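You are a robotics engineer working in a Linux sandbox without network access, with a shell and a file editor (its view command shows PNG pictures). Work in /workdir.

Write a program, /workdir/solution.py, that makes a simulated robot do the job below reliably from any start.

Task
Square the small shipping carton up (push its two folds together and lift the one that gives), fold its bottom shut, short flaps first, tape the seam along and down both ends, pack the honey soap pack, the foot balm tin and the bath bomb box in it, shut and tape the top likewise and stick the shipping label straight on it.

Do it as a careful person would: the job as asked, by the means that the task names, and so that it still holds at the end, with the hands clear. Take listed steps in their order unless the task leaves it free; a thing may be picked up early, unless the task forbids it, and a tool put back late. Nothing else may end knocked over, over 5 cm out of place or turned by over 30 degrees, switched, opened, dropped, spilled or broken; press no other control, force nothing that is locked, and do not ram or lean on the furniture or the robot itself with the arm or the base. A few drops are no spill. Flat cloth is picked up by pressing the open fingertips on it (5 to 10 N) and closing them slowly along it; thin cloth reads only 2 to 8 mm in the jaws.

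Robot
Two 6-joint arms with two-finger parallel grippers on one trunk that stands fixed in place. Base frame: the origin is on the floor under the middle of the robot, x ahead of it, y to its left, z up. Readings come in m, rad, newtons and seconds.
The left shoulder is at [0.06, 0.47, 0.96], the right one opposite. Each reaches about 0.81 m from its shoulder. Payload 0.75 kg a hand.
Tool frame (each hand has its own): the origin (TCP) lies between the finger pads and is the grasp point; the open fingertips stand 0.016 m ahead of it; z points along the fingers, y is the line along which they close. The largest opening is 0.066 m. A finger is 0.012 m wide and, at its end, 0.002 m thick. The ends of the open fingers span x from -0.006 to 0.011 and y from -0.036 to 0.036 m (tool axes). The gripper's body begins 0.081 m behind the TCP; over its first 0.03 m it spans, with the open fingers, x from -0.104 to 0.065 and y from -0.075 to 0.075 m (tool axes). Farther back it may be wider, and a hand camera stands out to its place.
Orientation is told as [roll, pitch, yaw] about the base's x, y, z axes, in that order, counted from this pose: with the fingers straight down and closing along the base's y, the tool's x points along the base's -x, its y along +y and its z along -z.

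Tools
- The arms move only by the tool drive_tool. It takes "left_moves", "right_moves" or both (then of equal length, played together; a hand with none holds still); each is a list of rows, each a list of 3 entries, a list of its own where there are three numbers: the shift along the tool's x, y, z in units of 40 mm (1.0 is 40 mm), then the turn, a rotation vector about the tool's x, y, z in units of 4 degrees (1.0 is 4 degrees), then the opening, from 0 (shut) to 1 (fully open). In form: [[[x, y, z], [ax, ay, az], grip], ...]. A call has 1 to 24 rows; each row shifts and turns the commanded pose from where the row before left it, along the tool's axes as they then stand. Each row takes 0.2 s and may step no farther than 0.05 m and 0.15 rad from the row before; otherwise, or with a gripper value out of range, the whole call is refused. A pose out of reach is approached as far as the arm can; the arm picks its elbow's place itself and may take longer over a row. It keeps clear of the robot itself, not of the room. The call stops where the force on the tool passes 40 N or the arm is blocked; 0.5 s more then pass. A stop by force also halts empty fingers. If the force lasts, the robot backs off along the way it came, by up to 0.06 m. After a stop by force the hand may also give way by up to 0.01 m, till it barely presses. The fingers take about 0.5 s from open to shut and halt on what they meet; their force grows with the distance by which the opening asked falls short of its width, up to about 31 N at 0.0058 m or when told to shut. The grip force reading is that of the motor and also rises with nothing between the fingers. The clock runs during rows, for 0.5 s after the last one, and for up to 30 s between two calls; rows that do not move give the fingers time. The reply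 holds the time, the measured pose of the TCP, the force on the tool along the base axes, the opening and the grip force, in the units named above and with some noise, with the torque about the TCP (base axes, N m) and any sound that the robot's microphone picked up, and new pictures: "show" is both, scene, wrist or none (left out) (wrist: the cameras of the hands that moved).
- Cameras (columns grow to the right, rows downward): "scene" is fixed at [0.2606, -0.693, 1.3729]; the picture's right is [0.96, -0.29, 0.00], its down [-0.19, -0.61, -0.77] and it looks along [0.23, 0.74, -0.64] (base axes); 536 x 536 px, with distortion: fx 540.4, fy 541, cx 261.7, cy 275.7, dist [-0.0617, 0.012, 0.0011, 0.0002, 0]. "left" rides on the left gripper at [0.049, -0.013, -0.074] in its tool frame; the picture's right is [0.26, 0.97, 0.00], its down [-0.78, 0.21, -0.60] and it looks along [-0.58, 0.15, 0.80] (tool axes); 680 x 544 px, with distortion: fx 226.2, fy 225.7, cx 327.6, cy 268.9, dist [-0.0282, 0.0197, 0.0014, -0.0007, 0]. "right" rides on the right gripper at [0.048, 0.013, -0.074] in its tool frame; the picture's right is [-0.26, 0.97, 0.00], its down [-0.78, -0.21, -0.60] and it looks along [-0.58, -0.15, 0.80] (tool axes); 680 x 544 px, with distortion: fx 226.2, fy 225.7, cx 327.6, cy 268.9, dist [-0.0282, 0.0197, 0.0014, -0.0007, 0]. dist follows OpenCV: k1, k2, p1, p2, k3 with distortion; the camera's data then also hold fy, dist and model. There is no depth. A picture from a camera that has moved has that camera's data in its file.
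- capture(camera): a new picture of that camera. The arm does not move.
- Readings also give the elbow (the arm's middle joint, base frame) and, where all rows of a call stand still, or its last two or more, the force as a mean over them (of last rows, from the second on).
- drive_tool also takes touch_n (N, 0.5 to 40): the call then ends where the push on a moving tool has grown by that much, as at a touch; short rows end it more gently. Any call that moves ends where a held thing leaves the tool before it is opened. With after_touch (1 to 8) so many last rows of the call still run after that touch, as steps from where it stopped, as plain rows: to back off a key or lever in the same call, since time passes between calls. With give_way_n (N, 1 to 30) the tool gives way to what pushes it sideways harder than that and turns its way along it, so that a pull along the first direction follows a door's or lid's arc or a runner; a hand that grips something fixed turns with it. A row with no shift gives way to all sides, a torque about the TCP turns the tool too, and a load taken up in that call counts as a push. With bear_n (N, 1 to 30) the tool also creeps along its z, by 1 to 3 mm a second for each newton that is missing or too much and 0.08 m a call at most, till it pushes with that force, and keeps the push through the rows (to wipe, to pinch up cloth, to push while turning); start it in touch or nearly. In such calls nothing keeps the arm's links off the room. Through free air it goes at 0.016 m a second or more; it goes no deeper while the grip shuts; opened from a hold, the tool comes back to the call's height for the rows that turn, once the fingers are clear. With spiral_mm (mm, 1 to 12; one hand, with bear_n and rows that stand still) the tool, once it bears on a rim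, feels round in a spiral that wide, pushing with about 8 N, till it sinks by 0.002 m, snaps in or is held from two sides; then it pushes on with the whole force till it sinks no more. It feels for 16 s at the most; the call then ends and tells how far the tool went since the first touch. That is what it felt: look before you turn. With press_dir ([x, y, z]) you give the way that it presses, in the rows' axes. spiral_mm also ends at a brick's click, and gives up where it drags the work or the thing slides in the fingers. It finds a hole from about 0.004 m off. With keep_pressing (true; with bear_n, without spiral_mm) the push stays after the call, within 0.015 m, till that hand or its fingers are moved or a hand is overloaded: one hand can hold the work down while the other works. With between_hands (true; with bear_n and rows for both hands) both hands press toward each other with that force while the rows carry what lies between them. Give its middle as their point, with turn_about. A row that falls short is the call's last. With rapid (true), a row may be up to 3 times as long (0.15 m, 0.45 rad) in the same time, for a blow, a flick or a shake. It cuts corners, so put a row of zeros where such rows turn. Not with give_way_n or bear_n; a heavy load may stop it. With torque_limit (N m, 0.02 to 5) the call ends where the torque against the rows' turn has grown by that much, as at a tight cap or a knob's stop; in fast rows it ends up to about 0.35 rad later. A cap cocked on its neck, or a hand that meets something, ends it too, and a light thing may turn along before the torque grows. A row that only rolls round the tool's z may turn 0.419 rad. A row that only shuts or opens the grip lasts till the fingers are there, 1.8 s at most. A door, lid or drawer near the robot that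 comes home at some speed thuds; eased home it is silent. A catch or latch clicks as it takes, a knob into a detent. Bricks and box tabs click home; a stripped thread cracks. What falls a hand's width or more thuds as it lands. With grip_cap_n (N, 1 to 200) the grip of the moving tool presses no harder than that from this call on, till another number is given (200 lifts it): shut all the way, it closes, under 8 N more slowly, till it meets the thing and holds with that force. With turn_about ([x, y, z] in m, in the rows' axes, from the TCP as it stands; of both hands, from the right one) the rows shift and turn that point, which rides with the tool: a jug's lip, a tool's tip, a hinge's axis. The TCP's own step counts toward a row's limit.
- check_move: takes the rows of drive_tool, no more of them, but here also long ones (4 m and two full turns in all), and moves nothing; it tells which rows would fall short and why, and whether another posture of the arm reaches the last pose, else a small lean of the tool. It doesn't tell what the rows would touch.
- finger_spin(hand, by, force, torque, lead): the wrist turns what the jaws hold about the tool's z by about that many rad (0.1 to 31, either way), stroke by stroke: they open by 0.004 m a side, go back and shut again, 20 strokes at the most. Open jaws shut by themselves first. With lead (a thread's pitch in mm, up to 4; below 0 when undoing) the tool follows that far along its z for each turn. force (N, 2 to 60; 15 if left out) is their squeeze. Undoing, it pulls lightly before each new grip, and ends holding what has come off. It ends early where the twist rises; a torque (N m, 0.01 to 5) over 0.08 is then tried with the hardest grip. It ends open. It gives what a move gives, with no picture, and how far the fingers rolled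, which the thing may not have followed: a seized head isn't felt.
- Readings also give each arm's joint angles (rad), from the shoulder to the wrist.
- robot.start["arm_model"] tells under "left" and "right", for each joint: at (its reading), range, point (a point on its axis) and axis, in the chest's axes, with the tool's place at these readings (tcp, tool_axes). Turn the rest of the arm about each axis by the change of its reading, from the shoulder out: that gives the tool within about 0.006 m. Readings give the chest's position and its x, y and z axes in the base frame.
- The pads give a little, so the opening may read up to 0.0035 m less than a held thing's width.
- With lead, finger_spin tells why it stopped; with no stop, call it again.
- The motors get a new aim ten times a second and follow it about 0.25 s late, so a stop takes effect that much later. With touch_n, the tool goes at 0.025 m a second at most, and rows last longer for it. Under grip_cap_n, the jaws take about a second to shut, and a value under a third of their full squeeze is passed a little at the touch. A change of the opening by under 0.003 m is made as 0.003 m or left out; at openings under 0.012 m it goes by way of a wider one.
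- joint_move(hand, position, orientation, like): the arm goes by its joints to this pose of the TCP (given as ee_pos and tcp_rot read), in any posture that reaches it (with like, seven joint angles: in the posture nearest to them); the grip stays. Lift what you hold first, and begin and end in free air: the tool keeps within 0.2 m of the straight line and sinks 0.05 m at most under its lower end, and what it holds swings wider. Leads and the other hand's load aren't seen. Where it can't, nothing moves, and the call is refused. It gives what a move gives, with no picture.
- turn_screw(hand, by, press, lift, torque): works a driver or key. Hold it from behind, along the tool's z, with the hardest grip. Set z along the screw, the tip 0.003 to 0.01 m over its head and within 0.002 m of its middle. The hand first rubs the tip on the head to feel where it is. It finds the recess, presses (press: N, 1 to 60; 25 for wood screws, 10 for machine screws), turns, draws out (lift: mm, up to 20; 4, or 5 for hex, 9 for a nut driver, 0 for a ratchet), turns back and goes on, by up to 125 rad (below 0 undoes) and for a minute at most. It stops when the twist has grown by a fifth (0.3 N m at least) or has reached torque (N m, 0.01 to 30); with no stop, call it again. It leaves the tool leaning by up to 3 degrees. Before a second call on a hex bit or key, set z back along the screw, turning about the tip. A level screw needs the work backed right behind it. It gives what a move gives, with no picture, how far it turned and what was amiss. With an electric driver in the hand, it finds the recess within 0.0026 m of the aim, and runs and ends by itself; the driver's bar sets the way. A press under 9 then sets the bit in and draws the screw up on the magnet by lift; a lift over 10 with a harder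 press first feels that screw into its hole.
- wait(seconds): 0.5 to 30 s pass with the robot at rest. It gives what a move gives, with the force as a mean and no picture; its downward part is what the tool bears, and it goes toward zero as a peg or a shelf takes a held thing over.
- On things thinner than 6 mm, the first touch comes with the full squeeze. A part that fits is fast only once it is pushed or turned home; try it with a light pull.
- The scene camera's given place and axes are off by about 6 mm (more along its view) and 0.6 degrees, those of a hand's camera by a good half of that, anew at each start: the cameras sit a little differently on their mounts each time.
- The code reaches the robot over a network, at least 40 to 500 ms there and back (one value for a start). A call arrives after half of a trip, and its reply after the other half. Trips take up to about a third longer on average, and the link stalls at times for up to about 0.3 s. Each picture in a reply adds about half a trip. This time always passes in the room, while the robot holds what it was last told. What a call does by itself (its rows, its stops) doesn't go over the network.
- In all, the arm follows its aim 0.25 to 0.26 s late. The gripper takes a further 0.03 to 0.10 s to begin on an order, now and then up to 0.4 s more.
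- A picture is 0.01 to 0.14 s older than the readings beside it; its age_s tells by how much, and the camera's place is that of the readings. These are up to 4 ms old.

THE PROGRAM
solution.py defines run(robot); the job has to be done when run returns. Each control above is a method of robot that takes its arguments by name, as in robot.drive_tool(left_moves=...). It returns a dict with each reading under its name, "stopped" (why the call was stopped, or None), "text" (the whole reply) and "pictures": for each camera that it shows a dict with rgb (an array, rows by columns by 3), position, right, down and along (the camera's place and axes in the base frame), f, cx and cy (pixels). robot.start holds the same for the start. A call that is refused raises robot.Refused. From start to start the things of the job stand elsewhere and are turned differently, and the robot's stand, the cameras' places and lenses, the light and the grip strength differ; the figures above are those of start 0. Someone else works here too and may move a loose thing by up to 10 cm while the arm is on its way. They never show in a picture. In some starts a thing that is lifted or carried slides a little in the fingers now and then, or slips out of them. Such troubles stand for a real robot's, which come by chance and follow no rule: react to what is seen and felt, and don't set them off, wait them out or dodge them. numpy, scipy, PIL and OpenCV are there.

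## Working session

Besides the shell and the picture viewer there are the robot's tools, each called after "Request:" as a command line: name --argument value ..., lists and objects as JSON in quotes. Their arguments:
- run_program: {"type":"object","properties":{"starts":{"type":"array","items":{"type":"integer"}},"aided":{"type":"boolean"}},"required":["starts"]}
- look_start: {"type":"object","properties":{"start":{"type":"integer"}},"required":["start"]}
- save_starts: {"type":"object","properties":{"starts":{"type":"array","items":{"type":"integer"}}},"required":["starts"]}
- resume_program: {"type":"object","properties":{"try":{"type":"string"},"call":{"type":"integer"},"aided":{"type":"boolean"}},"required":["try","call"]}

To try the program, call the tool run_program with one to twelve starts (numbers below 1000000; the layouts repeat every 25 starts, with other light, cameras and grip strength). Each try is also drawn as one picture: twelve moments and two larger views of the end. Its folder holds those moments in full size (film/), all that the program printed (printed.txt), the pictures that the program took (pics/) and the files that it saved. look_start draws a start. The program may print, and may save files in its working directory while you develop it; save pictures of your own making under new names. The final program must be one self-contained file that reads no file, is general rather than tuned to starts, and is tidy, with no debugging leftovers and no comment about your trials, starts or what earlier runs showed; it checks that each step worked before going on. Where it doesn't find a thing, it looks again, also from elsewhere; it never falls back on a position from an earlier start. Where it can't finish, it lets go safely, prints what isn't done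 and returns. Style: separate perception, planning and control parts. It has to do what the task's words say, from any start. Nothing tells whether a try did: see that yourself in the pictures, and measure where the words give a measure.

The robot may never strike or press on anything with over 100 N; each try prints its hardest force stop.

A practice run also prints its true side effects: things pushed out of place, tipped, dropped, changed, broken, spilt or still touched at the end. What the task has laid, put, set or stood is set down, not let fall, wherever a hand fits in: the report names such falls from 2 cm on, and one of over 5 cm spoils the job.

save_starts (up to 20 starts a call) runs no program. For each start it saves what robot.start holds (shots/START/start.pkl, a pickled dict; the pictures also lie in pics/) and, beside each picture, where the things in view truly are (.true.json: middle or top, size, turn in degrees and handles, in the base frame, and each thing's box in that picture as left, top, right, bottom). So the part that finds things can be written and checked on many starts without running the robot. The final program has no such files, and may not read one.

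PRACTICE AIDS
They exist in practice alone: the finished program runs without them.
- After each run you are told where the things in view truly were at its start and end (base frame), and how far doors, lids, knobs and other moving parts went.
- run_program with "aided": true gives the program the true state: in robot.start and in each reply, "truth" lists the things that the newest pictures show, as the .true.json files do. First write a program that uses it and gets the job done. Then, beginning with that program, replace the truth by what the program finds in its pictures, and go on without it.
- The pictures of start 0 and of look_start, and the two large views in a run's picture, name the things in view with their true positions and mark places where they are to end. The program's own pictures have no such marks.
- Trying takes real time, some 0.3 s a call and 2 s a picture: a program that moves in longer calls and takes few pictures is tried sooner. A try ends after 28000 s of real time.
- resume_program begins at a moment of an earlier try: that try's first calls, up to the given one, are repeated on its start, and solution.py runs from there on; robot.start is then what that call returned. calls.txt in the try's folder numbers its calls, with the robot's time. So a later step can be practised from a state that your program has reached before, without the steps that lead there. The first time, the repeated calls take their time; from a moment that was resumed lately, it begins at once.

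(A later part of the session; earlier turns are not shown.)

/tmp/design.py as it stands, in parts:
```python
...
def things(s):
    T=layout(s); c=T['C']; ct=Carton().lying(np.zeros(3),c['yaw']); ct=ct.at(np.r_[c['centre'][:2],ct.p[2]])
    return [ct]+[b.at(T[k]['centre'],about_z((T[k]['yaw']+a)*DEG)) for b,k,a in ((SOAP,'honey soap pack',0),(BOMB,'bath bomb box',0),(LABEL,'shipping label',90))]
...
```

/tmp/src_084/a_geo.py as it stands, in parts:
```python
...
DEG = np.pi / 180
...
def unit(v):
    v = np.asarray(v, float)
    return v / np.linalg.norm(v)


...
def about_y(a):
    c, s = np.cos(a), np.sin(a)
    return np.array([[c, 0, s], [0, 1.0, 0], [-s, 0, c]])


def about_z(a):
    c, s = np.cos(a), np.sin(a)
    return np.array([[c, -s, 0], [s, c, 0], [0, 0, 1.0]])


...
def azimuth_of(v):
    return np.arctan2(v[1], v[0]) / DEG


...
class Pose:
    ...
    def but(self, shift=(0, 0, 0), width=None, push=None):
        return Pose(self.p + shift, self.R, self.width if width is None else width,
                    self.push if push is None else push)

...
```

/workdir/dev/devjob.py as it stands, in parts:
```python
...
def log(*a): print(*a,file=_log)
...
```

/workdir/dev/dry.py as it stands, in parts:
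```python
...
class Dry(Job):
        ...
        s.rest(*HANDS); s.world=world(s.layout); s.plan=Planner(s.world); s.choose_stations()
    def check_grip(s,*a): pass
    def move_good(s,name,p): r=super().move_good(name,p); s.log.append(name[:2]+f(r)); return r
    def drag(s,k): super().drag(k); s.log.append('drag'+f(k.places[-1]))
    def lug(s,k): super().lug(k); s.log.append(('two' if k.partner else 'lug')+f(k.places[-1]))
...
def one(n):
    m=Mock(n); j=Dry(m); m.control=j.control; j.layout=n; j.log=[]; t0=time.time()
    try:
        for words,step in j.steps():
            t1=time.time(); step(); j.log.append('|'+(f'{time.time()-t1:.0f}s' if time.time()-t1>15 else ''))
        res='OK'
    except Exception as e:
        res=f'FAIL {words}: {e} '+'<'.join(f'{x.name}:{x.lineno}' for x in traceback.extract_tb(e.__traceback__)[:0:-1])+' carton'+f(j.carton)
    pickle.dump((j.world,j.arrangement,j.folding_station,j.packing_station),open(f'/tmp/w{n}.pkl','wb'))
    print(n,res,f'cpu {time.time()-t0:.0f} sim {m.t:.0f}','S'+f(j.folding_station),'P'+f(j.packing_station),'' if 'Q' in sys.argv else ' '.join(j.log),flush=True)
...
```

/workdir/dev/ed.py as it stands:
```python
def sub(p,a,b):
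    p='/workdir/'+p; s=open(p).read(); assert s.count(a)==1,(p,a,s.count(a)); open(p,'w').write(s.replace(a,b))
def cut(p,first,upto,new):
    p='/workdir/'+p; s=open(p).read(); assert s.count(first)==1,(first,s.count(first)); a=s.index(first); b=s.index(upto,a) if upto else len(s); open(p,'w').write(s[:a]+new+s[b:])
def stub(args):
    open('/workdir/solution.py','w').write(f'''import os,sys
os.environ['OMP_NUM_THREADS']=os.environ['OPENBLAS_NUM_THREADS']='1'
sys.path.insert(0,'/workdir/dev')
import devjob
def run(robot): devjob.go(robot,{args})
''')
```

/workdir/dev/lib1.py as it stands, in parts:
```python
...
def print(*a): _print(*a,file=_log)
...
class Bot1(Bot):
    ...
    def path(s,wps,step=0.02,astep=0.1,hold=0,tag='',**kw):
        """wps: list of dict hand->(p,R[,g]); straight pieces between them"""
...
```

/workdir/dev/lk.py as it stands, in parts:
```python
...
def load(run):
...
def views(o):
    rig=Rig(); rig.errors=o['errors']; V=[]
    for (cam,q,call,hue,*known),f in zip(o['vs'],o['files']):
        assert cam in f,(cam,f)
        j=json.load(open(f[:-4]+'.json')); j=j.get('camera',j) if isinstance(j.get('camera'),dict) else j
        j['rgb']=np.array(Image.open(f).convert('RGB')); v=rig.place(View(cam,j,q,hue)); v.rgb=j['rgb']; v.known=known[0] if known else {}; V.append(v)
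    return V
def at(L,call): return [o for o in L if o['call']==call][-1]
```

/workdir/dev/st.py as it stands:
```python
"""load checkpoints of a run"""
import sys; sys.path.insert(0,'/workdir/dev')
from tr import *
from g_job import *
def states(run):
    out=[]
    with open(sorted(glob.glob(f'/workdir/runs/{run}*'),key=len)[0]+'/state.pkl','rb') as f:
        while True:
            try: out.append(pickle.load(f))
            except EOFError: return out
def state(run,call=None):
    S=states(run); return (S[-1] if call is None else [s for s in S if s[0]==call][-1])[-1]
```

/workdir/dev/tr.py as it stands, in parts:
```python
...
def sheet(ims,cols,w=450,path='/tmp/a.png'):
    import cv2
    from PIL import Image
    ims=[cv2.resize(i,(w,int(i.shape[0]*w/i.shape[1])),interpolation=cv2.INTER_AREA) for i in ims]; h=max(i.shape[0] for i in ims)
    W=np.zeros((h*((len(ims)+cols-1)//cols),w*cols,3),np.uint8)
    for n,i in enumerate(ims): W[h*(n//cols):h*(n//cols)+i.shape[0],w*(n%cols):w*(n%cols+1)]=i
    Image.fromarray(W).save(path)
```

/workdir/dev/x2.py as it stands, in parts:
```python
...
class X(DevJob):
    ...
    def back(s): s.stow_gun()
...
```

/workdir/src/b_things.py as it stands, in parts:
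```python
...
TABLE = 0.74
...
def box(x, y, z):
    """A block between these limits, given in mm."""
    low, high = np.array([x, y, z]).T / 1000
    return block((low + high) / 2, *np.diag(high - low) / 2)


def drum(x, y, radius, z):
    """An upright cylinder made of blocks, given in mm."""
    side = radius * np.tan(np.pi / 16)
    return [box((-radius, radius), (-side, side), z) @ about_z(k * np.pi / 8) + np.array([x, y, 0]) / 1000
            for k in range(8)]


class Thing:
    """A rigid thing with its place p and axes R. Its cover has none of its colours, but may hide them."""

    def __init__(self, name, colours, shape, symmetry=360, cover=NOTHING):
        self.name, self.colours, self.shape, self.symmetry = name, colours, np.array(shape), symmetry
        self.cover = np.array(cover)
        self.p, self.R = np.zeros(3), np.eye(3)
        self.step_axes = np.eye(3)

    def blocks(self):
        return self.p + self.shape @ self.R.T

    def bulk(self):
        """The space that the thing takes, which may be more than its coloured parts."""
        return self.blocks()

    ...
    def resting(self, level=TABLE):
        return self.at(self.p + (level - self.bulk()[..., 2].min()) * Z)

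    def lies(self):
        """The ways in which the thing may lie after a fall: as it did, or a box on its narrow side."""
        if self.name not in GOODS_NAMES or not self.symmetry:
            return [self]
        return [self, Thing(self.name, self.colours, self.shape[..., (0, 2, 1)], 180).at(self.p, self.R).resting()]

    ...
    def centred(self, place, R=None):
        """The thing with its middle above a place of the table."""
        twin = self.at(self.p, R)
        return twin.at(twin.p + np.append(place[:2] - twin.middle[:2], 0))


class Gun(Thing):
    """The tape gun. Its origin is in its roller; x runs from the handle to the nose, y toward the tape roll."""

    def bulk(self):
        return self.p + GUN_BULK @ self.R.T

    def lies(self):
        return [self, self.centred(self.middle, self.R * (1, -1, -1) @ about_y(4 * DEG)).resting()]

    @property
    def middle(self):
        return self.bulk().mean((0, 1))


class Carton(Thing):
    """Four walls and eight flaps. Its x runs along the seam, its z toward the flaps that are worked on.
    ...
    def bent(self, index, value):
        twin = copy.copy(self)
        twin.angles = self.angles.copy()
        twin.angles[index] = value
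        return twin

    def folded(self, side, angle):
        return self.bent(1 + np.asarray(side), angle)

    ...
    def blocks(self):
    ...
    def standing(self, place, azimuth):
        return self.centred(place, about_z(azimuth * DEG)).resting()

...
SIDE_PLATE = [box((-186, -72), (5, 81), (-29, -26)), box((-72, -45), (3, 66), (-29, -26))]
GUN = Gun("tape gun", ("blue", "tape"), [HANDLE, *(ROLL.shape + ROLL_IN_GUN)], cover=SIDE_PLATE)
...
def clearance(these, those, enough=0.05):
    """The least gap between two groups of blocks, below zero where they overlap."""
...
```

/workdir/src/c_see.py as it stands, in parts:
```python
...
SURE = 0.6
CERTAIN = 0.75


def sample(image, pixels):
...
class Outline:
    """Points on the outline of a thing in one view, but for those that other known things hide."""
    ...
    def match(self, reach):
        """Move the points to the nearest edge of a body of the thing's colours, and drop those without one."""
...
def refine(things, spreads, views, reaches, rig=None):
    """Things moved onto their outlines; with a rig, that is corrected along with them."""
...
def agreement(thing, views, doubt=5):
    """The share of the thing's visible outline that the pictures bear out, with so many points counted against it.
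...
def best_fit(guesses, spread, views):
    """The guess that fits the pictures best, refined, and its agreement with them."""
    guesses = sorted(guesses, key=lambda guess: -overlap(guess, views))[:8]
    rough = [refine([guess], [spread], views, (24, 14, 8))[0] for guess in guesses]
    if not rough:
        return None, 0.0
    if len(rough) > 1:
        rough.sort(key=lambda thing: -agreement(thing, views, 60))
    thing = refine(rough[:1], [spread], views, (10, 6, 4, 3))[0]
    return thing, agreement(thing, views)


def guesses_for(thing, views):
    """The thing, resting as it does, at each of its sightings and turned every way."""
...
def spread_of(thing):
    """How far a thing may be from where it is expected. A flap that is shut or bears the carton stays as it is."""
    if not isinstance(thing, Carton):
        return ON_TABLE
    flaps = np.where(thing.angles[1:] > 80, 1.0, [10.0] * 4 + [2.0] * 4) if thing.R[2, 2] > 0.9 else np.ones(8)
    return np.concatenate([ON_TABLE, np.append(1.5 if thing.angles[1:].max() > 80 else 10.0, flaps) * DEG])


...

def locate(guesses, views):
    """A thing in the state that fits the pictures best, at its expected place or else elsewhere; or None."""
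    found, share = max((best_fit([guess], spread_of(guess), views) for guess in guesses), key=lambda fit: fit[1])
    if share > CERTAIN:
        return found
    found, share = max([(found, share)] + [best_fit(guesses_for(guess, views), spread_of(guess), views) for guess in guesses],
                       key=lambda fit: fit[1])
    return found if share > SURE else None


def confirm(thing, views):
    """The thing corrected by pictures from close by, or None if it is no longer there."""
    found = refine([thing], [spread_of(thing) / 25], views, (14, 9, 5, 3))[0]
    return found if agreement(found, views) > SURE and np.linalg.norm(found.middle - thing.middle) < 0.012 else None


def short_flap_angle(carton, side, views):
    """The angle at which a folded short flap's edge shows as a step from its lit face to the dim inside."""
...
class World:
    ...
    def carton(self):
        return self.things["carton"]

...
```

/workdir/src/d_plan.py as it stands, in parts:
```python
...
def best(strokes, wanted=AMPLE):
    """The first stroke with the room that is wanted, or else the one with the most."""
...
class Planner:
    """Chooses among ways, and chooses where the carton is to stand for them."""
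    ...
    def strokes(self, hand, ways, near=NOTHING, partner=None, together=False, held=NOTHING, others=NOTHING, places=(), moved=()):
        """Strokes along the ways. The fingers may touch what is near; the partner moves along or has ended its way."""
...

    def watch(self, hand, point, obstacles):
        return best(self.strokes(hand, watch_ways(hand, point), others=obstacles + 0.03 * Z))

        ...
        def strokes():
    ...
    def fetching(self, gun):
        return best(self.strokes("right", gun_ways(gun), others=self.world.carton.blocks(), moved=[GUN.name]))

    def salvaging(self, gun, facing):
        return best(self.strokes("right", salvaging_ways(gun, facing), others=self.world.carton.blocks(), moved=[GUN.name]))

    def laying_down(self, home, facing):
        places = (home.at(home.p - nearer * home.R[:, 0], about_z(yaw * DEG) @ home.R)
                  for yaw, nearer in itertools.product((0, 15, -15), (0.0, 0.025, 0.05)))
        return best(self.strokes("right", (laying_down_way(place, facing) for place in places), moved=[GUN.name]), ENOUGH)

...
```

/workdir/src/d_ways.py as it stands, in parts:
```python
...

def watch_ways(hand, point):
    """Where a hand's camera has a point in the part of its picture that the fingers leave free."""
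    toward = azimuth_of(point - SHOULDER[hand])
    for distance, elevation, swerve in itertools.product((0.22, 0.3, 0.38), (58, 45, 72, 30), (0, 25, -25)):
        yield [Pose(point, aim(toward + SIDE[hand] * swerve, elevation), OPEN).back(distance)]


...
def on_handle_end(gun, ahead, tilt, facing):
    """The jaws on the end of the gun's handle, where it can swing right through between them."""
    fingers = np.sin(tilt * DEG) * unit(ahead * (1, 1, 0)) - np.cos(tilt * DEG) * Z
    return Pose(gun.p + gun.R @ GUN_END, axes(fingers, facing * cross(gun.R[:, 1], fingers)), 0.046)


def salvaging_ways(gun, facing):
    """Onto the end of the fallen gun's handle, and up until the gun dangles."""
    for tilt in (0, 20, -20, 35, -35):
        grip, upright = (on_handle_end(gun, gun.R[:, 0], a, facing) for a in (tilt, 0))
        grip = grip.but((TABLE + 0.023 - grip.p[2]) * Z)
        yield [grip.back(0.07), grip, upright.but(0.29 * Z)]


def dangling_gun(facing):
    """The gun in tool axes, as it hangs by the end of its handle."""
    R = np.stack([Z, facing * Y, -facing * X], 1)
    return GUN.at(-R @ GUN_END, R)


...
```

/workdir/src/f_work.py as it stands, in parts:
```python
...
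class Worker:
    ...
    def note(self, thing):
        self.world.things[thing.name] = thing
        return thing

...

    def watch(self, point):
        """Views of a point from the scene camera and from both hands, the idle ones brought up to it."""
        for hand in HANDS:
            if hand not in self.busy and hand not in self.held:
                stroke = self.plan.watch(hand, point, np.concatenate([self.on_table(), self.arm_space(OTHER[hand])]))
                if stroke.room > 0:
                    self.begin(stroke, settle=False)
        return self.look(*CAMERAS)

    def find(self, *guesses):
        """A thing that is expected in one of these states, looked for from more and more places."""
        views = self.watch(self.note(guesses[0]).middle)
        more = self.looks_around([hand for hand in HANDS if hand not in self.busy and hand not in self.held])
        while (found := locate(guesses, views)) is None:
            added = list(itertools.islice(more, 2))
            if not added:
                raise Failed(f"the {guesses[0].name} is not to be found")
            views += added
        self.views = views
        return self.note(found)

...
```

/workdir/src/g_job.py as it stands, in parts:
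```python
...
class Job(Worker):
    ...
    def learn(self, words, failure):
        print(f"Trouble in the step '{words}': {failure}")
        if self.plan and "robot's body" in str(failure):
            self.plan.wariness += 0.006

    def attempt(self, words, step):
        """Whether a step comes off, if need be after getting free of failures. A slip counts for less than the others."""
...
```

```bash
cd /workdir && export OMP_NUM_THREADS=1 && PYTHONPATH=dev python3 - <<'E'
from ed import *
sub('dev/dry.py',"t1=time.time(); step(); j.log","t1=time.time(); assert j.attempt(words,step),'gave up'; j.log")
sub('dev/dry.py',"    def check_grip(s,*a): pass\n","    def check_grip(s,*a): pass\n    def learn(s,w,e): s.log.append(f'!!{e}!!'); print(s.layout,'trouble',w,e)\n")
E
(time python3 dev/dry.py 8) 2>&1 | tail -25; cat solution.py
```

```text
8 trouble stand it up no free way for the arm
8 OK cpu 38 sim 1329 S(44,-2,-46) P(42,5,-60) | ho(49,27) ba(62,27) fo(37,27) | drag(41,-28,-88) |15s !!no free way for the arm!! lug(42,-17,-100) lug(42,-12,-40) | lug(42,-4,-55) | lug(44,-5,-38) | | | clamp(44,-5,-107) | lug(42,4,-45) two(42,4,-45) ho(42,-0) fo(37,4) ba(42,8) | | lug(40,2,-27) | | | | | |

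real	0m39.317s
user	0m39.108s
sys	0m0.195s
import os,sys
os.environ['OMP_NUM_THREADS']=os.environ['OPENBLAS_NUM_THREADS']='1'
sys.path.insert(0,'/workdir/dev')
import devjob,x2
def run(robot): devjob.go(robot,job=x2.X,tries=1,limit=600,trace=['salvage_gun'])
```

Request:
run_program --starts '[21,5,12]' --aided true

```text
start 21: the program ran to its end; ended at 322 s after 205 calls; force stops 0; side effects: none; picture: runs/086_start21/film.png
truly, at the start (base frame, m): small shipping carton middle [0.483, -0.086, 0.742], turned -72.0 degrees; honey soap pack middle [0.493, 0.23, 0.754], turned 92.0 degrees; small shipping carton inside top [0.441, -0.1, 0.818], turned -72.0 degrees; foot balm tin middle [0.58, 0.115, 0.756], turned -29.0 degrees; bath bomb box middle [0.45, 0.118, 0.761], turned -85.0 degrees; shipping label middle [0.616, 0.242, 0.815], turned -80.0 degrees; small shipping carton left bottom flap middle [0.392, -0.079, 0.748], turned to 0.0 degrees (shut 90.0, open 0.0); small shipping carton front bottom flap middle [0.399, -0.113, 0.742], turned to 0.0 degrees (shut 90.0, open 0.0); small shipping carton left wall middle [0.473, -0.053, 0.748], turned to 2.0 degrees (shut 90.0, open 0.0); small shipping carton back bottom flap middle [0.445, -0.256, 0.751], turned to 0.0 degrees (shut 90.0, open 0.0); small shipping carton left top flap middle [0.553, -0.027, 0.748], turned to 0.0 degrees (shut 90.0, open 0.0); small shipping carton back wall middle [0.529, -0.229, 0.751], turned to 178.0 degrees (shut 90.0, open 0.0); label feeder middle [0.641, 0.246, 0.777], turned -80.0 degrees; small shipping carton front top flap middle [0.568, -0.059, 0.742], turned to 0.0 degrees (shut 90.0, open 0.0)
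truly, at the end (base frame, m): small shipping carton middle [0.483, -0.086, 0.742], turned -72.0 degrees; honey soap pack middle [0.493, 0.23, 0.754], turned 92.0 degrees; small shipping carton inside top [0.441, -0.1, 0.818], turned -72.0 degrees; foot balm tin middle [0.58, 0.115, 0.756], turned -29.0 degrees; bath bomb box middle [0.45, 0.118, 0.761], turned -85.0 degrees; shipping label middle [0.616, 0.242, 0.815], turned -80.0 degrees; blue tape gun middle [0.6, -0.54, 0.769], turned 12.0 degrees; small shipping carton right wall middle [0.54, -0.262, 0.744], turned to 2.0 degrees (shut 90.0, open 0.0); small shipping carton back bottom flap middle [0.445, -0.256, 0.751], turned to 0.0 degrees (shut 90.0, open 0.0); small shipping carton back wall middle [0.529, -0.229, 0.751], turned to 178.0 degrees (shut 90.0, open 0.0); small shipping carton right top flap middle [0.621, -0.236, 0.744], turned to -0.0 degrees (shut 90.0, open 0.0); small shipping carton back top flap middle [0.614, -0.202, 0.751], turned to 0.0 degrees (shut 90.0, open 0.0)
truly, parts that move: small shipping carton left bottom flap turns from 90 (shut) to 0 (open) degrees: 0 at the start, 0 to 0 on the way, 0 at the end; small shipping carton front bottom flap turns from 90 (shut) to 0 (open) degrees: 0 at the start, 0 to 0 on the way, 0 at the end; small shipping carton left wall turns from 90 (shut) to 0 (open) degrees: 2 at the start, 2 to 2 on the way, 2 at the end; small shipping carton back bottom flap turns from 90 (shut) to 0 (open) degrees: 0 at the start, 0 to 0 on the way, 0 at the end; small shipping carton left top flap turns from 90 (shut) to 0 (open) degrees: 0 at the start, 0 to 0 on the way, 0 at the end; small shipping carton back wall turns from 90 (shut) to 0 (open)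 degrees: 178 at the start, 178 to 178 on the way, 178 at the end; small shipping carton front top flap turns from 90 (shut) to 0 (open) degrees: 0 at the start, 0 to 0 on the way, 0 at the end; small shipping carton back top flap turns from 90 (shut) to 0 (open) degrees: 0 at the start, 0 to 0 on the way, 0 at the end

start 5: the program ran to its end; ended at 268 s after 167 calls; force stops 0; side effects: none; picture: runs/086_start5/film.png
truly, at the start (base frame, m): small shipping carton middle [0.416, -0.253, 0.742], turned -110.0 degrees; honey soap pack middle [0.484, -0.078, 0.754], turned -1.0 degrees; small shipping carton inside top [0.374, -0.238, 0.818], turned -110.0 degrees; foot balm tin middle [0.418, 0.122, 0.756], turned -98.0 degrees; bath bomb box middle [0.357, -0.032, 0.761], turned 17.0 degrees; shipping label middle [0.572, 0.047, 0.815], turned -107.0 degrees; small shipping carton back top flap middle [0.449, -0.424, 0.751], turned to 0.0 degrees (shut 90.0, open 0.0); small shipping carton back wall middle [0.365, -0.394, 0.751], turned to 178.0 degrees (shut 90.0, open 0.0); small shipping carton front top flap middle [0.5, -0.283, 0.742], turned to 0.0 degrees (shut 90.0, open 0.0); small shipping carton left top flap middle [0.508, -0.249, 0.748], turned to 0.0 degrees (shut 90.0, open 0.0); small shipping carton left wall middle [0.428, -0.22, 0.748], turned to 2.0 degrees (shut 90.0, open 0.0); small shipping carton back bottom flap middle [0.281, -0.364, 0.751], turned to 0.0 degrees (shut 90.0, open 0.0); small shipping carton left bottom flap middle [0.348, -0.191, 0.748], turned to 0.0 degrees (shut 90.0, open 0.0); label feeder middle [0.597, 0.04, 0.777], turned -107.0 degrees; small shipping carton front bottom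 flap middle [0.332, -0.223, 0.742], turned to 0.0 degrees (shut 90.0, open 0.0); leaflet middle [0.758, -0.426, 0.873], turned -97.0 degrees
truly, at the end (base frame, m): small shipping carton middle [0.416, -0.253, 0.742], turned -110.0 degrees; honey soap pack middle [0.484, -0.078, 0.754], turned -1.0 degrees; small shipping carton inside top [0.374, -0.238, 0.818], turned -110.0 degrees; foot balm tin middle [0.418, 0.122, 0.756], turned -98.0 degrees; bath bomb box middle [0.357, -0.032, 0.761], turned 17.0 degrees; shipping label middle [0.572, 0.047, 0.815], turned -107.0 degrees; blue tape gun middle [0.456, -0.637, 0.769], turned -1.0 degrees; small shipping carton right top flap middle [0.433, -0.456, 0.744], turned to -0.0 degrees (shut 90.0, open 0.0); small shipping carton back top flap middle [0.449, -0.424, 0.751], turned to 0.0 degrees (shut 90.0, open 0.0); small shipping carton right wall middle [0.353, -0.427, 0.744], turned to 2.0 degrees (shut 90.0, open 0.0); small shipping carton back wall middle [0.365, -0.394, 0.751], turned to 178.0 degrees (shut 90.0, open 0.0); small shipping carton back bottom flap middle [0.281, -0.364, 0.751], turned to 0.0 degrees (shut 90.0, open 0.0); small shipping carton front top flap middle [0.5, -0.283, 0.742], turned to 0.0 degrees (shut 90.0, open 0.0); leaflet middle [0.759, -0.426, 0.873], turned -97.0 degrees; small shipping carton left top flap middle [0.508, -0.249, 0.748], turned to 0.0 degrees (shut 90.0, open 0.0); small shipping carton left wall middle [0.428, -0.22, 0.748], turned to 2.0 degrees (shut 90.0, open 0.0)
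truly, parts that move: small shipping carton back top flap turns from 90 (shut) to 0 (open) degrees: 0 at the start, 0 to 0 on the way, 0 at the end; small shipping carton back wall turns from 90 (shut) to 0 (open) degrees: 178 at the start, 178 to 178 on the way, 178 at the end; small shipping carton front top flap turns from 90 (shut) to 0 (open) degrees: 0 at the start, 0 to 0 on the way, 0 at the end; small shipping carton left top flap turns from 90 (shut) to 0 (open) degrees: 0 at the start, 0 to 0 on the way, 0 at the end; small shipping carton left wall turns from 90 (shut) to 0 (open) degrees: 2 at the start, 2 to 2 on the way, 2 at the end; small shipping carton back bottom flap turns from 90 (shut) to 0 (open) degrees: 0 at the start, 0 to 0 on the way, 0 at the end; small shipping carton left bottom flap turns from 90 (shut) to 0 (open) degrees: 0 at the start, 0 to 0 on the way, 0 at the end; small shipping carton front bottom flap turns from 90 (shut) to 0 (open) degrees: 0 at the start, 0 to 0 on the way, 0 at the end

start 12: the program ran to its end; ended at 162 s after 100 calls; force stops 0; side effects: none; picture: runs/086_start12/film.png
truly, at the start (base frame, m): honey soap pack middle [0.385, 0.106, 0.754], turned 3.0 degrees; small shipping carton inside top [0.4, -0.145, 0.818], turned -90.0 degrees; foot balm tin middle [0.34, 0.031, 0.756], turned 69.0 degrees; bath bomb box middle [0.366, 0.178, 0.761], turned -86.0 degrees; shipping label middle [0.585, 0.125, 0.815], turned -90.0 degrees; small shipping carton left bottom flap middle [0.36, -0.11, 0.748], turned to 0.0 degrees (shut 90.0, open 0.0); small shipping carton front bottom flap middle [0.356, -0.145, 0.742], turned to 0.0 degrees (shut 90.0, open 0.0); small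 shipping carton left wall middle [0.445, -0.11, 0.748], turned to 2.0 degrees (shut 90.0, open 0.0); small shipping carton back bottom flap middle [0.356, -0.295, 0.751], turned to 0.0 degrees (shut 90.0, open 0.0); small shipping carton back wall middle [0.445, -0.295, 0.751], turned to 178.0 degrees (shut 90.0, open 0.0); small shipping carton left top flap middle [0.53, -0.11, 0.748], turned to 0.0 degrees (shut 90.0, open 0.0); small shipping carton front top flap middle [0.534, -0.145, 0.742], turned to 0.0 degrees (shut 90.0, open 0.0); label feeder middle [0.611, 0.125, 0.777], turned -90.0 degrees
truly, at the end (base frame, m): small shipping carton middle [0.446, -0.144, 0.746], turned -90.0 degrees; honey soap pack middle [0.385, 0.106, 0.754], turned 3.0 degrees; small shipping carton inside top [0.401, -0.147, 0.822], turned -90.0 degrees; foot balm tin middle [0.34, 0.031, 0.756], turned 69.0 degrees; bath bomb box middle [0.366, 0.178, 0.761], turned -86.0 degrees; shipping label middle [0.585, 0.125, 0.815], turned -90.0 degrees; small shipping carton left bottom flap middle [0.361, -0.109, 0.753], turned to 0.0 degrees (shut 90.0, open 0.0); small shipping carton left wall middle [0.446, -0.109, 0.753], turned to 2.0 degrees (shut 90.0, open 0.0); small shipping carton front bottom flap middle [0.357, -0.144, 0.746], turned to 0.0 degrees (shut 90.0, open 0.0); blue tape gun middle [0.442, -0.469, 0.772], turned 167.0 degrees; small shipping carton left top flap middle [0.531, -0.109, 0.753], turned to 0.0 degrees (shut 90.0, open 0.0); small shipping carton front top flap middle [0.535, -0.144, 0.746], turned to -0.0 degrees (shut 90.0, open 0.0); small shipping carton back bottom flap middle [0.357, -0.294, 0.749], turned to 0.5 degrees (shut 90.0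, open 0.0); small shipping carton back wall middle [0.445, -0.294, 0.75], turned to 178.0 degrees (shut 90.0, open 0.0); small shipping carton right wall middle [0.445, -0.329, 0.742], turned to 2.0 degrees (shut 90.0, open 0.0); small shipping carton back top flap middle [0.534, -0.294, 0.749], turned to 0.0 degrees (shut 90.0, open 0.0)
truly, parts that move: small shipping carton left bottom flap turns from 90 (shut) to 0 (open) degrees: 0 at the start, 0 to 0 on the way, 0 at the end; small shipping carton front bottom flap turns from 90 (shut) to 0 (open) degrees: 0 at the start, 0 to 0 on the way, 0 at the end; small shipping carton left wall turns from 90 (shut) to 0 (open) degrees: 2 at the start, 2 to 2 on the way, 2 at the end; small shipping carton back bottom flap turns from 90 (shut) to 0 (open) degrees: 0 at the start, 0 to 0.5 on the way, 0.5 at the end; small shipping carton back wall turns from 90 (shut) to 0 (open) degrees: 178 at the start, 178 to 178 on the way, 178 at the end; small shipping carton left top flap turns from 90 (shut) to 0 (open) degrees: 0 at the start, 0 to 0 on the way, 0 at the end; small shipping carton front top flap turns from 90 (shut) to 0 (open) degrees: 0 at the start, 0 to 0 on the way, -0 at the end; small shipping carton back top flap turns from 90 (shut) to 0 (open) degrees: 0 at the start, 0 to 0 on the way, 0 at the end
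gave up at flip
```

```bash
cd /workdir; for s in 21 5 12; do echo "--- $s"; grep -E "^==|locate|confirm|FAILED|STOP|heard|expected" runs/086_start$s/log.txt | cut -c1-170; done; grep -A40 "== 1" runs/086_start5/log.txt | grep salvage | tail -12 | cut -c1-120
```

```text
--- 21
== 0 survey #0 t0 cpu1
== 1 flip #65 t99 cpu20
  confirm #71 t120 tape gun [605 -546 768] 0 err[4 4 -1] yaw 0.0 tilt 0 agree 0.69 0s
  locate #105 t172 tape gun [374 -581 769] 179 err[-185 2 0] yaw 0.0 tilt 180 agree 0.77 3s
== 2 back #105 t172 cpu24
  confirm #113 t182 tape gun [382 -581 769] 180 err[-177 2 0] yaw 0.0 tilt 180 agree 0.61 0s
  confirm #129 t211 None  0s
     expected tape gun [604 -547 768] -0 err[178 25 1] yaw -169.0 tilt 176
  locate #135 t218 tape gun [422 -570 768] -169 err[-4 2 1] yaw -169.0 tilt 176 agree 0.82 1s
  confirm #141 t225 tape gun [423 -570 768] -169 err[-3 2 1] yaw -169.0 tilt 176 agree 0.89 0s
  locate #177 t276 tape gun [597 -552 768] -1 err[6 2 -1] yaw -1.0 tilt 0 agree 0.60 4s
== 3 again #177 t276 cpu32
  confirm #184 t288 tape gun [595 -552 768] -1 err[4 2 -1] yaw -1.0 tilt 0 agree 0.80 0s
  confirm #199 t314 None  0s
     expected tape gun [604 -547 768] -0 err[4 -7 -1] yaw 12.0 tilt 0
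  locate #205 t321 tape gun [603 -537 768] 11 err[3 3 -1] yaw 12.0 tilt 0 agree 0.64 3s
== end #205 t321 cpu37
--- 5
== 0 survey #0 t0 cpu1
== 1 flip #65 t101 cpu20
  confirm #71 t121 tape gun [458 -629 768] -1 err[6 2 -1] yaw -1.0 tilt 0 agree 0.85 0s
  locate #107 t176 tape gun [462 -667 768] -1 err[5 0 1] yaw -1.0 tilt 176 agree 0.84 1s
== 2 back #107 t176 cpu22
  confirm #113 t183 tape gun [463 -668 768] -1 err[6 -1 1] yaw -1.0 tilt 176 agree 0.87 0s
  locate #147 t234 tape gun [454 -634 768] -2 err[7 2 -1] yaw -2.0 tilt 0 agree 0.80 0s
== 3 again #147 t234 cpu24
  confirm #153 t242 tape gun [453 -635 768] -2 err[6 1 -1] yaw -2.0 tilt 0 agree 0.91 0s
  confirm #167 t267 tape gun [462 -635 768] -1 err[6 2 -1] yaw -1.0 tilt 0 agree 0.92 0s
== end #167 t267 cpu25
--- 12
== 0 survey #0 t0 cpu1
== 1 flip #65 t99 cpu19
  confirm #73 t120 tape gun [479 -551 769] 5 err[-0 2 0] yaw 5.0 tilt 0 agree 0.71 0s
      STOP stopped (right hand): the held thing left the tool; the commanded pose is now the measured #81 left[320 446 1092] F[-0 1 0] right[365 -585 1076] F[-1 -0 -0]
!! FAILED a move was stopped: stopped (right hand): the held thing left the tool take:124 < swing:214 < travel:48 < begin:145 < salvage_gun:154 < flip:8 #81
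  locate #94 t155 carton [443 -216 747] az-90.3 [0 1 -0 -0 0] err[-2 3 -1]~4 true fold 2.0 [0 0 -0 0] [-0 0 ? 0] yaw -90.0 tilt 2 agree 0.96 1s
  locate #100 t161 tape gun [437 -471 770] 167 err[-5 -2 -2] yaw 167.0 tilt 7 agree 0.82 4s
!! FAILED the work is out of reach make_way:153 < ready:163 < ready:110 < salvage_gun:153 < flip:8 #100
== end #100 t161 cpu26
      salvage_gun.2 #88 R[453 -651 992] lag[-3 2 -15] a2.3 w21.9 F[-1 -1 6]
      salvage_gun.3 #90 R[416 -649 958] lag[-1 1 -9] a1.5 w21.9 F[-0 -0 2]
      salvage_gun.4 #92 R[387 -648 917] lag[-1 1 -1] a0.5 w21.9 F[-1 -0 -0]
      salvage_gun.5 #94 R[365 -646 879] lag[-1 -1 -2] a0.7 w21.9 F[1 0 0]
      salvage_gun.6 #96 R[352 -646 835] lag[-3 -0 -2] a0.6 w21.9 F[0 1 -0]
      salvage_gun.7 #98 R[344 -646 789] lag[-2 0 -2] a0.5 w21.9 F[-1 0 4]
    salvage_gun:159 #101 R[342 -646 887] lag[-1 -0 -0] a0.4 w45.6 F[-0 0 -1]
  ready for salvage_gun #114 right room 12 
    salvage_gun:155 #123 R[531 -649 1036] lag[1 -1 2] a0.7 w21.6 F[0 -0 -2]
      salvage_gun.0 #124 R[530 -649 1003] lag[2 -1 6] a1.4 w21.6 F[-1 0 -3]
      salvage_gun.1 #126 R[492 -649 1001] lag[-3 -0 -5] a0.9 w21.9 F[2 -1 1]
      salvage_gun.2 #128 R[452 -649 986] lag[-2 0 -9] a1.4 w21.9 F[0 1 4]
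```

```bash
cd /workdir && export OMP_NUM_THREADS=1 && cat > /tmp/h.py <<'E'
import sys; sys.path.insert(0,'/workdir/dev')
from lk import *
ims=[]
L=load('086_start21')
for call,which in ((105,'true'),(105,'found'),(177,'found')):
    l=at(L,call); V=views(l); t=l['truth']['blue tape gun']
    R=about_z(t['yaw']*DEG)*(1,-1,-1)@about_y(4*DEG) if t['tilt']>90 else about_z(t['yaw']*DEG); g=GUN.at(np.array(t['centre'])-R@[-.1415,.0505,0],R).resting()
    g=refine([g],[ON_TABLE],V,(8,5,3))[0] if which=='true' else l['result']; print(call,len(V),g.R[2,2],agreement(g,V),[round(agreement(g,[v]),2) for v in V])
    for v in V[:3]:
        if v.camera=='left': continue
        rgb=v.rgb.copy(); rgb[v.dark]//=3
        im=rgb
        o=Outline(v,g,g.blocks())
        for p in o.pixels: cv2.circle(im,tuple((p+.5).astype(int).tolist()),3,(255,0,0),-1)
        if len(o.pixels): o.match(3)
        for p in o.pixels: cv2.circle(im,tuple((p+.5).astype(int).tolist()),3,(255,255,255),-1)
        if v.camera=='right': ims.append(im)
sheet(ims,3,500)
E
python3 /tmp/h.py
```

```text
105 3 -0.9975651460526069 0.6560684688788111 [np.float64(0.64), np.float64(0.12), np.float64(0.61)]
105 3 0.9999942241052648 0.7692307692307693 [np.float64(0.58), 0.0, np.float64(0.68)]
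177 3 0.9999931761846794 0.6021890283669368 [np.float64(0.5), np.float64(0.25), np.float64(0.61)]
```

View /tmp/a.png

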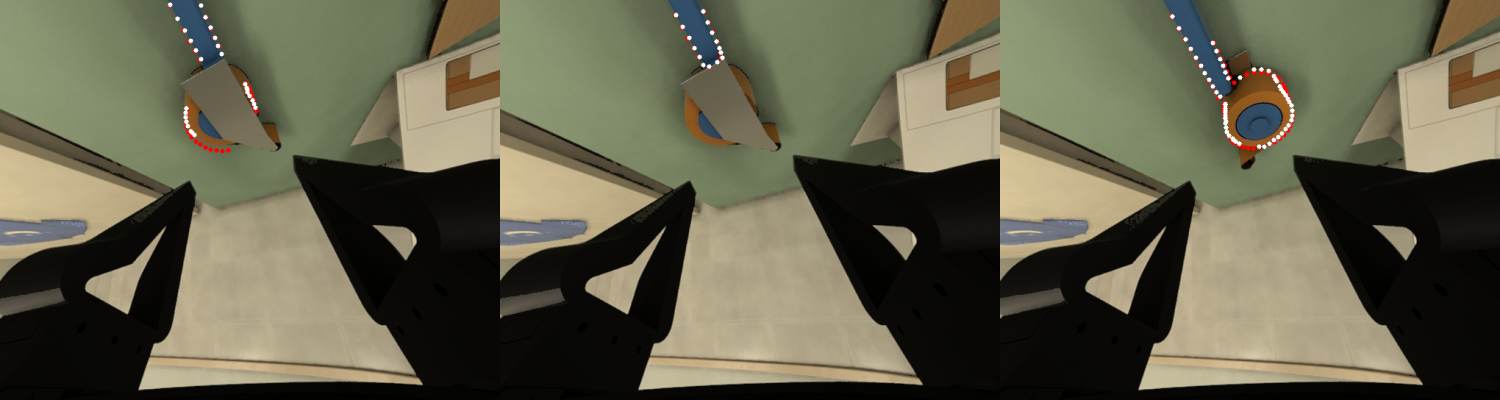

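```bash
cd /workdir && export OMP_NUM_THREADS=1 && cat > /tmp/g.py <<'E'
import sys; sys.path.insert(0,'/workdir/dev')
from lk import *
import b_things
cases=[]
for run in ('086_start21','086_start5','086_start12'):
    for l in load(run):
        t=l['truth'].get('blue tape gun'); a=l['args'][0]; a=a[0] if isinstance(a,(list,tuple)) else a
        if t and a.name==GUN.name and l['name'] in('locate','confirm'):
            R=about_z(t['yaw']*DEG)*(1,-1,-1)@about_y(4*DEG) if t['tilt']>90 else about_z(t['yaw']*DEG)
            cases.append((views(l),np.array(t['centre'])-R@[-.1415,.0505,0],R))
print(len(cases))
def score(r=52.5,z=(-24,24),c=(-107,59),hx=(-295,-168),hy=(22,42),hz=(-14,14)):
    G=Gun('tape gun',('blue','tape'),[box(hx,hy,hz),*drum(*c,r,z)],cover=SIDE_PLATE); o=[]
    for V,p,R in cases:
        g=refine([G.at(p,R).resting()],[ON_TABLE],V,(8,5,3))[0]; o.append(agreement(g,V))
    return np.array(o)
b=score(); print(b.round(2),b.mean())
for k in (dict(r=51),dict(r=49.5),dict(r=48),dict(z=(-24,21)),dict(z=(-21,24)),dict(z=(-24,27)),dict(c=(-110,59)),dict(c=(-104,59)),dict(c=(-107,56)),dict(c=(-107,62)),dict(hx=(-291,-168)),dict(hx=(-299,-168)),dict(hx=(-295,-180)),dict(hy=(21,43)),dict(hy=(23,41)),dict(hz=(-12,12)),dict(hz=(-16,16))):
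    s=score(**k); print(k,'%.3f min %.2f'%(s.mean(),s.min()))
E
python3 /tmp/g.py
```

```text
18
[0.7  0.66 0.75 0.56 0.82 0.89 0.6  0.76 0.82 0.6  0.85 0.84 0.87 0.79 0.91 0.92 0.71 0.81] 0.770195918152
{'r': 51} 0.778 min 0.53
{'r': 49.5} 0.771 min 0.60
{'r': 48} 0.744 min 0.61
{'z': (-24, 21)} 0.764 min 0.54
{'z': (-21, 24)} 0.782 min 0.62
{'z': (-24, 27)} 0.759 min 0.53
{'c': (-110, 59)} 0.767 min 0.57
{'c': (-104, 59)} 0.765 min 0.54
{'c': (-107, 56)} 0.746 min 0.52
{'c': (-107, 62)} 0.753 min 0.56
{'hx': (-291, -168)} 0.771 min 0.59
{'hx': (-299, -168)} 0.760 min 0.55
{'hx': (-295, -180)} 0.758 min 0.55
{'hy': (21, 43)} 0.705 min 0.48
{'hy': (23, 41)} 0.738 min 0.51
{'hz': (-12, 12)} 0.774 min 0.56
{'hz': (-16, 16)} 0.759 min 0.55
```

```bash
cd /workdir && export OMP_NUM_THREADS=1 && PYTHONPATH=dev python3 - <<'E'
from ed import *
cut('src/c_see.py','def locate(','def confirm(','''def locate(guesses, views):
    """A thing in the state that fits the pictures best, at its expected place or else elsewhere; or None.

    The more pictures there are, the less well one place can fit them all.
    """
    def evidence(fit):
        return agreement(fit[0], views, DOUBT) if fit[0] else 0.0

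    found, share = max((best_fit([guess], spread_of(guess), views) for guess in guesses), key=evidence)
    if share > CERTAIN:
        return found
    found, share = max([(found, share)] + [best_fit(guesses_for(guess, views), spread_of(guess), views) for guess in guesses],
                       key=evidence)
    return found if share > max(SURE - 0.02 * (len(views) - 3), 0.48) else None


''')
sub('src/c_see.py','agreement(thing, views, 60))','agreement(thing, views, DOUBT))')
sub('src/c_see.py','CERTAIN = 0.75\n','CERTAIN = 0.75\nDOUBT = 80\n')
sub('src/b_things.py','''may hide them."""

    def __init__''','''may hide them."""

    viewing_distance = 0.22

    def __init__''')
sub('src/b_things.py','''y toward the tape roll."""

''','''y toward the tape roll."""

    viewing_distance = 0.3

''')
sub('src/d_ways.py','def watch_ways(hand, point):','def watch_ways(hand, point, nearest):')
sub('src/d_ways.py','itertools.product((0.22, 0.3, 0.38), (58','itertools.product(nearest + np.array([0, 0.08, 0.16]), (58')
sub('src/d_plan.py','''    def watch(self, hand, point, obstacles):
        return best(self.strokes(hand, watch_ways(hand, point), others''','''    def watch(self, hand, point, distance, obstacles):
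        return best(self.strokes(hand, watch_ways(hand, point, distance), others''')
sub('src/f_work.py','def watch(self, point):','def watch(self, point, distance=Thing.viewing_distance):')
sub('src/f_work.py','self.plan.watch(hand, point, np','self.plan.watch(hand, point, distance, np')
sub('src/f_work.py','self.watch(self.note(guesses[0]).middle)','self.watch(self.note(guesses[0]).middle, guesses[0].viewing_distance)')
cut('src/d_ways.py','def salvaging_ways(','def dangling_gun(','''def salvaging_ways(gun, facing):
    """Onto the end of the fallen gun's handle, and up, or up and over its nose, until the gun dangles."""
    nose = unit(gun.R[:, 0] * (1, 1, 0))
    for tilt, ahead in itertools.product((0, 20, -20, 35, -35, -48), (0.0, 0.12, 0.24)):
        grip, upright = (on_handle_end(gun, nose, a, facing) for a in (tilt, 0))
        grip = grip.but((TABLE + 0.023 - grip.p[2]) * Z)
        yield [grip.back(0.07), grip, upright.but(0.29 * Z + ahead * nose)]


''')
E
cat > /tmp/g.py <<'E'
import sys; sys.path.insert(0,'/workdir/dev')
from lk import *
for run in ('086_start21','086_start5','086_start12'):
    for l in load(run):
        t=l['truth'].get('blue tape gun'); a=l['args'][0]
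        if t and l['name']=='locate' and a[0].name==GUN.name:
            V=views(l); g=locate(a,V); print(run,l['call'],t['yaw'],t['tilt'],None if g is None else (round(azimuth_of(g.R[:,0])),round(g.R[2,2]),((g.p+g.R@[-.1415,.0505,0]-t['centre'])*1e3).round()))
# reach of the salvage over places and yaws
S=[s for s in states('086_start12')][-1]; S=S[-1] if isinstance(S,tuple) else S
w=S['world']; plan=Planner(w); home=S['gun_home']; w.things['carton']=Carton().bent(0,90).folded(range(4),90).standing(np.array([.42,-.02]),-36)
downs={f:plan.laying_down(home,f).room for f in (1,-1)}; print(downs)
for x in (.3,.4,.5,.6):
  for y in (-.6,-.45,-.3):
    o=''
    for a in range(-180,180,30):
        for flip in (0,1):
            g=GUN.centred(np.array([x,y]),about_z(a*DEG)).resting().lies()[flip]; w.things[GUN.name]=g
            if clearance(g.bulk(),np.concatenate([plan.fixed,w.carton.blocks()]))<0: o+='x'; continue
            ok=max(min(downs[f],plan.salvaging(g,f).room) for f in (1,-1))>0
            o+='F' if not flip and plan.fetching(g).room>.001 else 's' if ok else '-'
        o+=' '
    print(x,y,o)
E
cat dev/st.py | head -20; python3 /tmp/g.py
```

```text
"""load checkpoints of a run"""
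import sys; sys.path.insert(0,'/workdir/dev')
from tr import *
from g_job import *
def states(run):
    out=[]
    with open(sorted(glob.glob(f'/workdir/runs/{run}*'),key=len)[0]+'/state.pkl','rb') as f:
        while True:
            try: out.append(pickle.load(f))
            except EOFError: return out
def state(run,call=None):
    S=states(run); return (S[-1] if call is None else [s for s in S if s[0]==call][-1])[-1]
086_start21 105 0.0 180 (0, -1, array([ 8., -1., -1.]))
086_start21 135 -169.0 176 (-169, -1, array([-4.,  2.,  1.]))
086_start21 177 -1.0 0 (-1, 1, array([ 6.,  2., -1.]))
086_start21 205 12.0 0 (11, 1, array([ 3.,  3., -1.]))
086_start5 107 -1.0 176 (-1, -1, array([5., 0., 1.]))
086_start5 147 -2.0 0 (-2, 1, array([ 7.,  2., -1.]))
086_start12 100 167.0 7 (167, 1, array([-5., -2., -2.]))
{1: np.float64(0.011880475564893082), -1: np.float64(0.011880475564893082)}
0.3 -0.6 xs Fs Fs Fs Fs xx xx Fs Fs Fs Fs Fx 
0.3 -0.45 xx xs Fs Fs Fs xx xx xx Fs Fs Fs Fx 
0.3 -0.3 xx xs Fs Fs Fs xx xx xx Fs Fs Fs Fx 
0.4 -0.6 Fs Fs Fs Fs Fs Fs Fs Fs Fs Fs Fs Fs 
0.4 -0.45 Fs Fs Fs Fs Fs Fs Fs Fs Fs Fs Fs Fs 
0.4 -0.3 Fs Fs Fs Fs Fs Fs Fs Fs Fs Fs Fs Fs 
0.5 -0.6 Fs Fs Fs Fs Fs Fs Fs Fs Fs Fs Fs Fs 
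0.5 -0.45 Fs Fs Fs Fs Fs Fs Fs Fs Fs Fs Fs Fs 
0.5 -0.3 Fs Fs Fs Fs Fs Fs Fs Fs Fs Fs Fs Fs 
0.6 -0.6 ss ss -- F- Fs Fs Fs Fs Fs -- ss ss 
0.6 -0.45 -- xx ss -- Fs Fs Fx xs Fs F- ss ss 
0.6 -0.3 xx xx ss -- -- Fx xx xs Fs -- -- xx 
```

```bash
cd /workdir && PYTHONPATH=dev python3 -c "from ed import *; stub('tries=4,limit=3600')"; ls -d runs/07[2-9]* runs/08* | tr '\n' ' '; cp -r src /tmp/src_087; export OMP_NUM_THREADS=1; timeout 200 python3 dev/dry.py 3 21 Q
```

```text
runs/072_start0 runs/072_start1 runs/072_start12 runs/072_start13 runs/072_start18 runs/072_start2 runs/072_start20 runs/072_start4 runs/072_start5 runs/072_start7 runs/072_start8 runs/072_start9 runs/073_start5 runs/074_start5 runs/075_start5 runs/076_start5 runs/077_start5 runs/078_start5 runs/079_start5 runs/080_start5 runs/081_start5 runs/082_start5 runs/083_start5 runs/084_start10 runs/084_start12 runs/084_start13 runs/084_start14 runs/084_start17 runs/084_start21 runs/084_start22 runs/084_start23 runs/084_start3 runs/084_start4 runs/084_start5 runs/084_start6 runs/085_start12 runs/085_start21 runs/085_start5 runs/086_start12 runs/086_start21 runs/086_start5 21 OK cpu 22 sim 1343 S(46,-2,-85) P(49,11,-30) 
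3 OK cpu 35 sim 1347 S(41,-2,-65) P(41,4,-45) 
```

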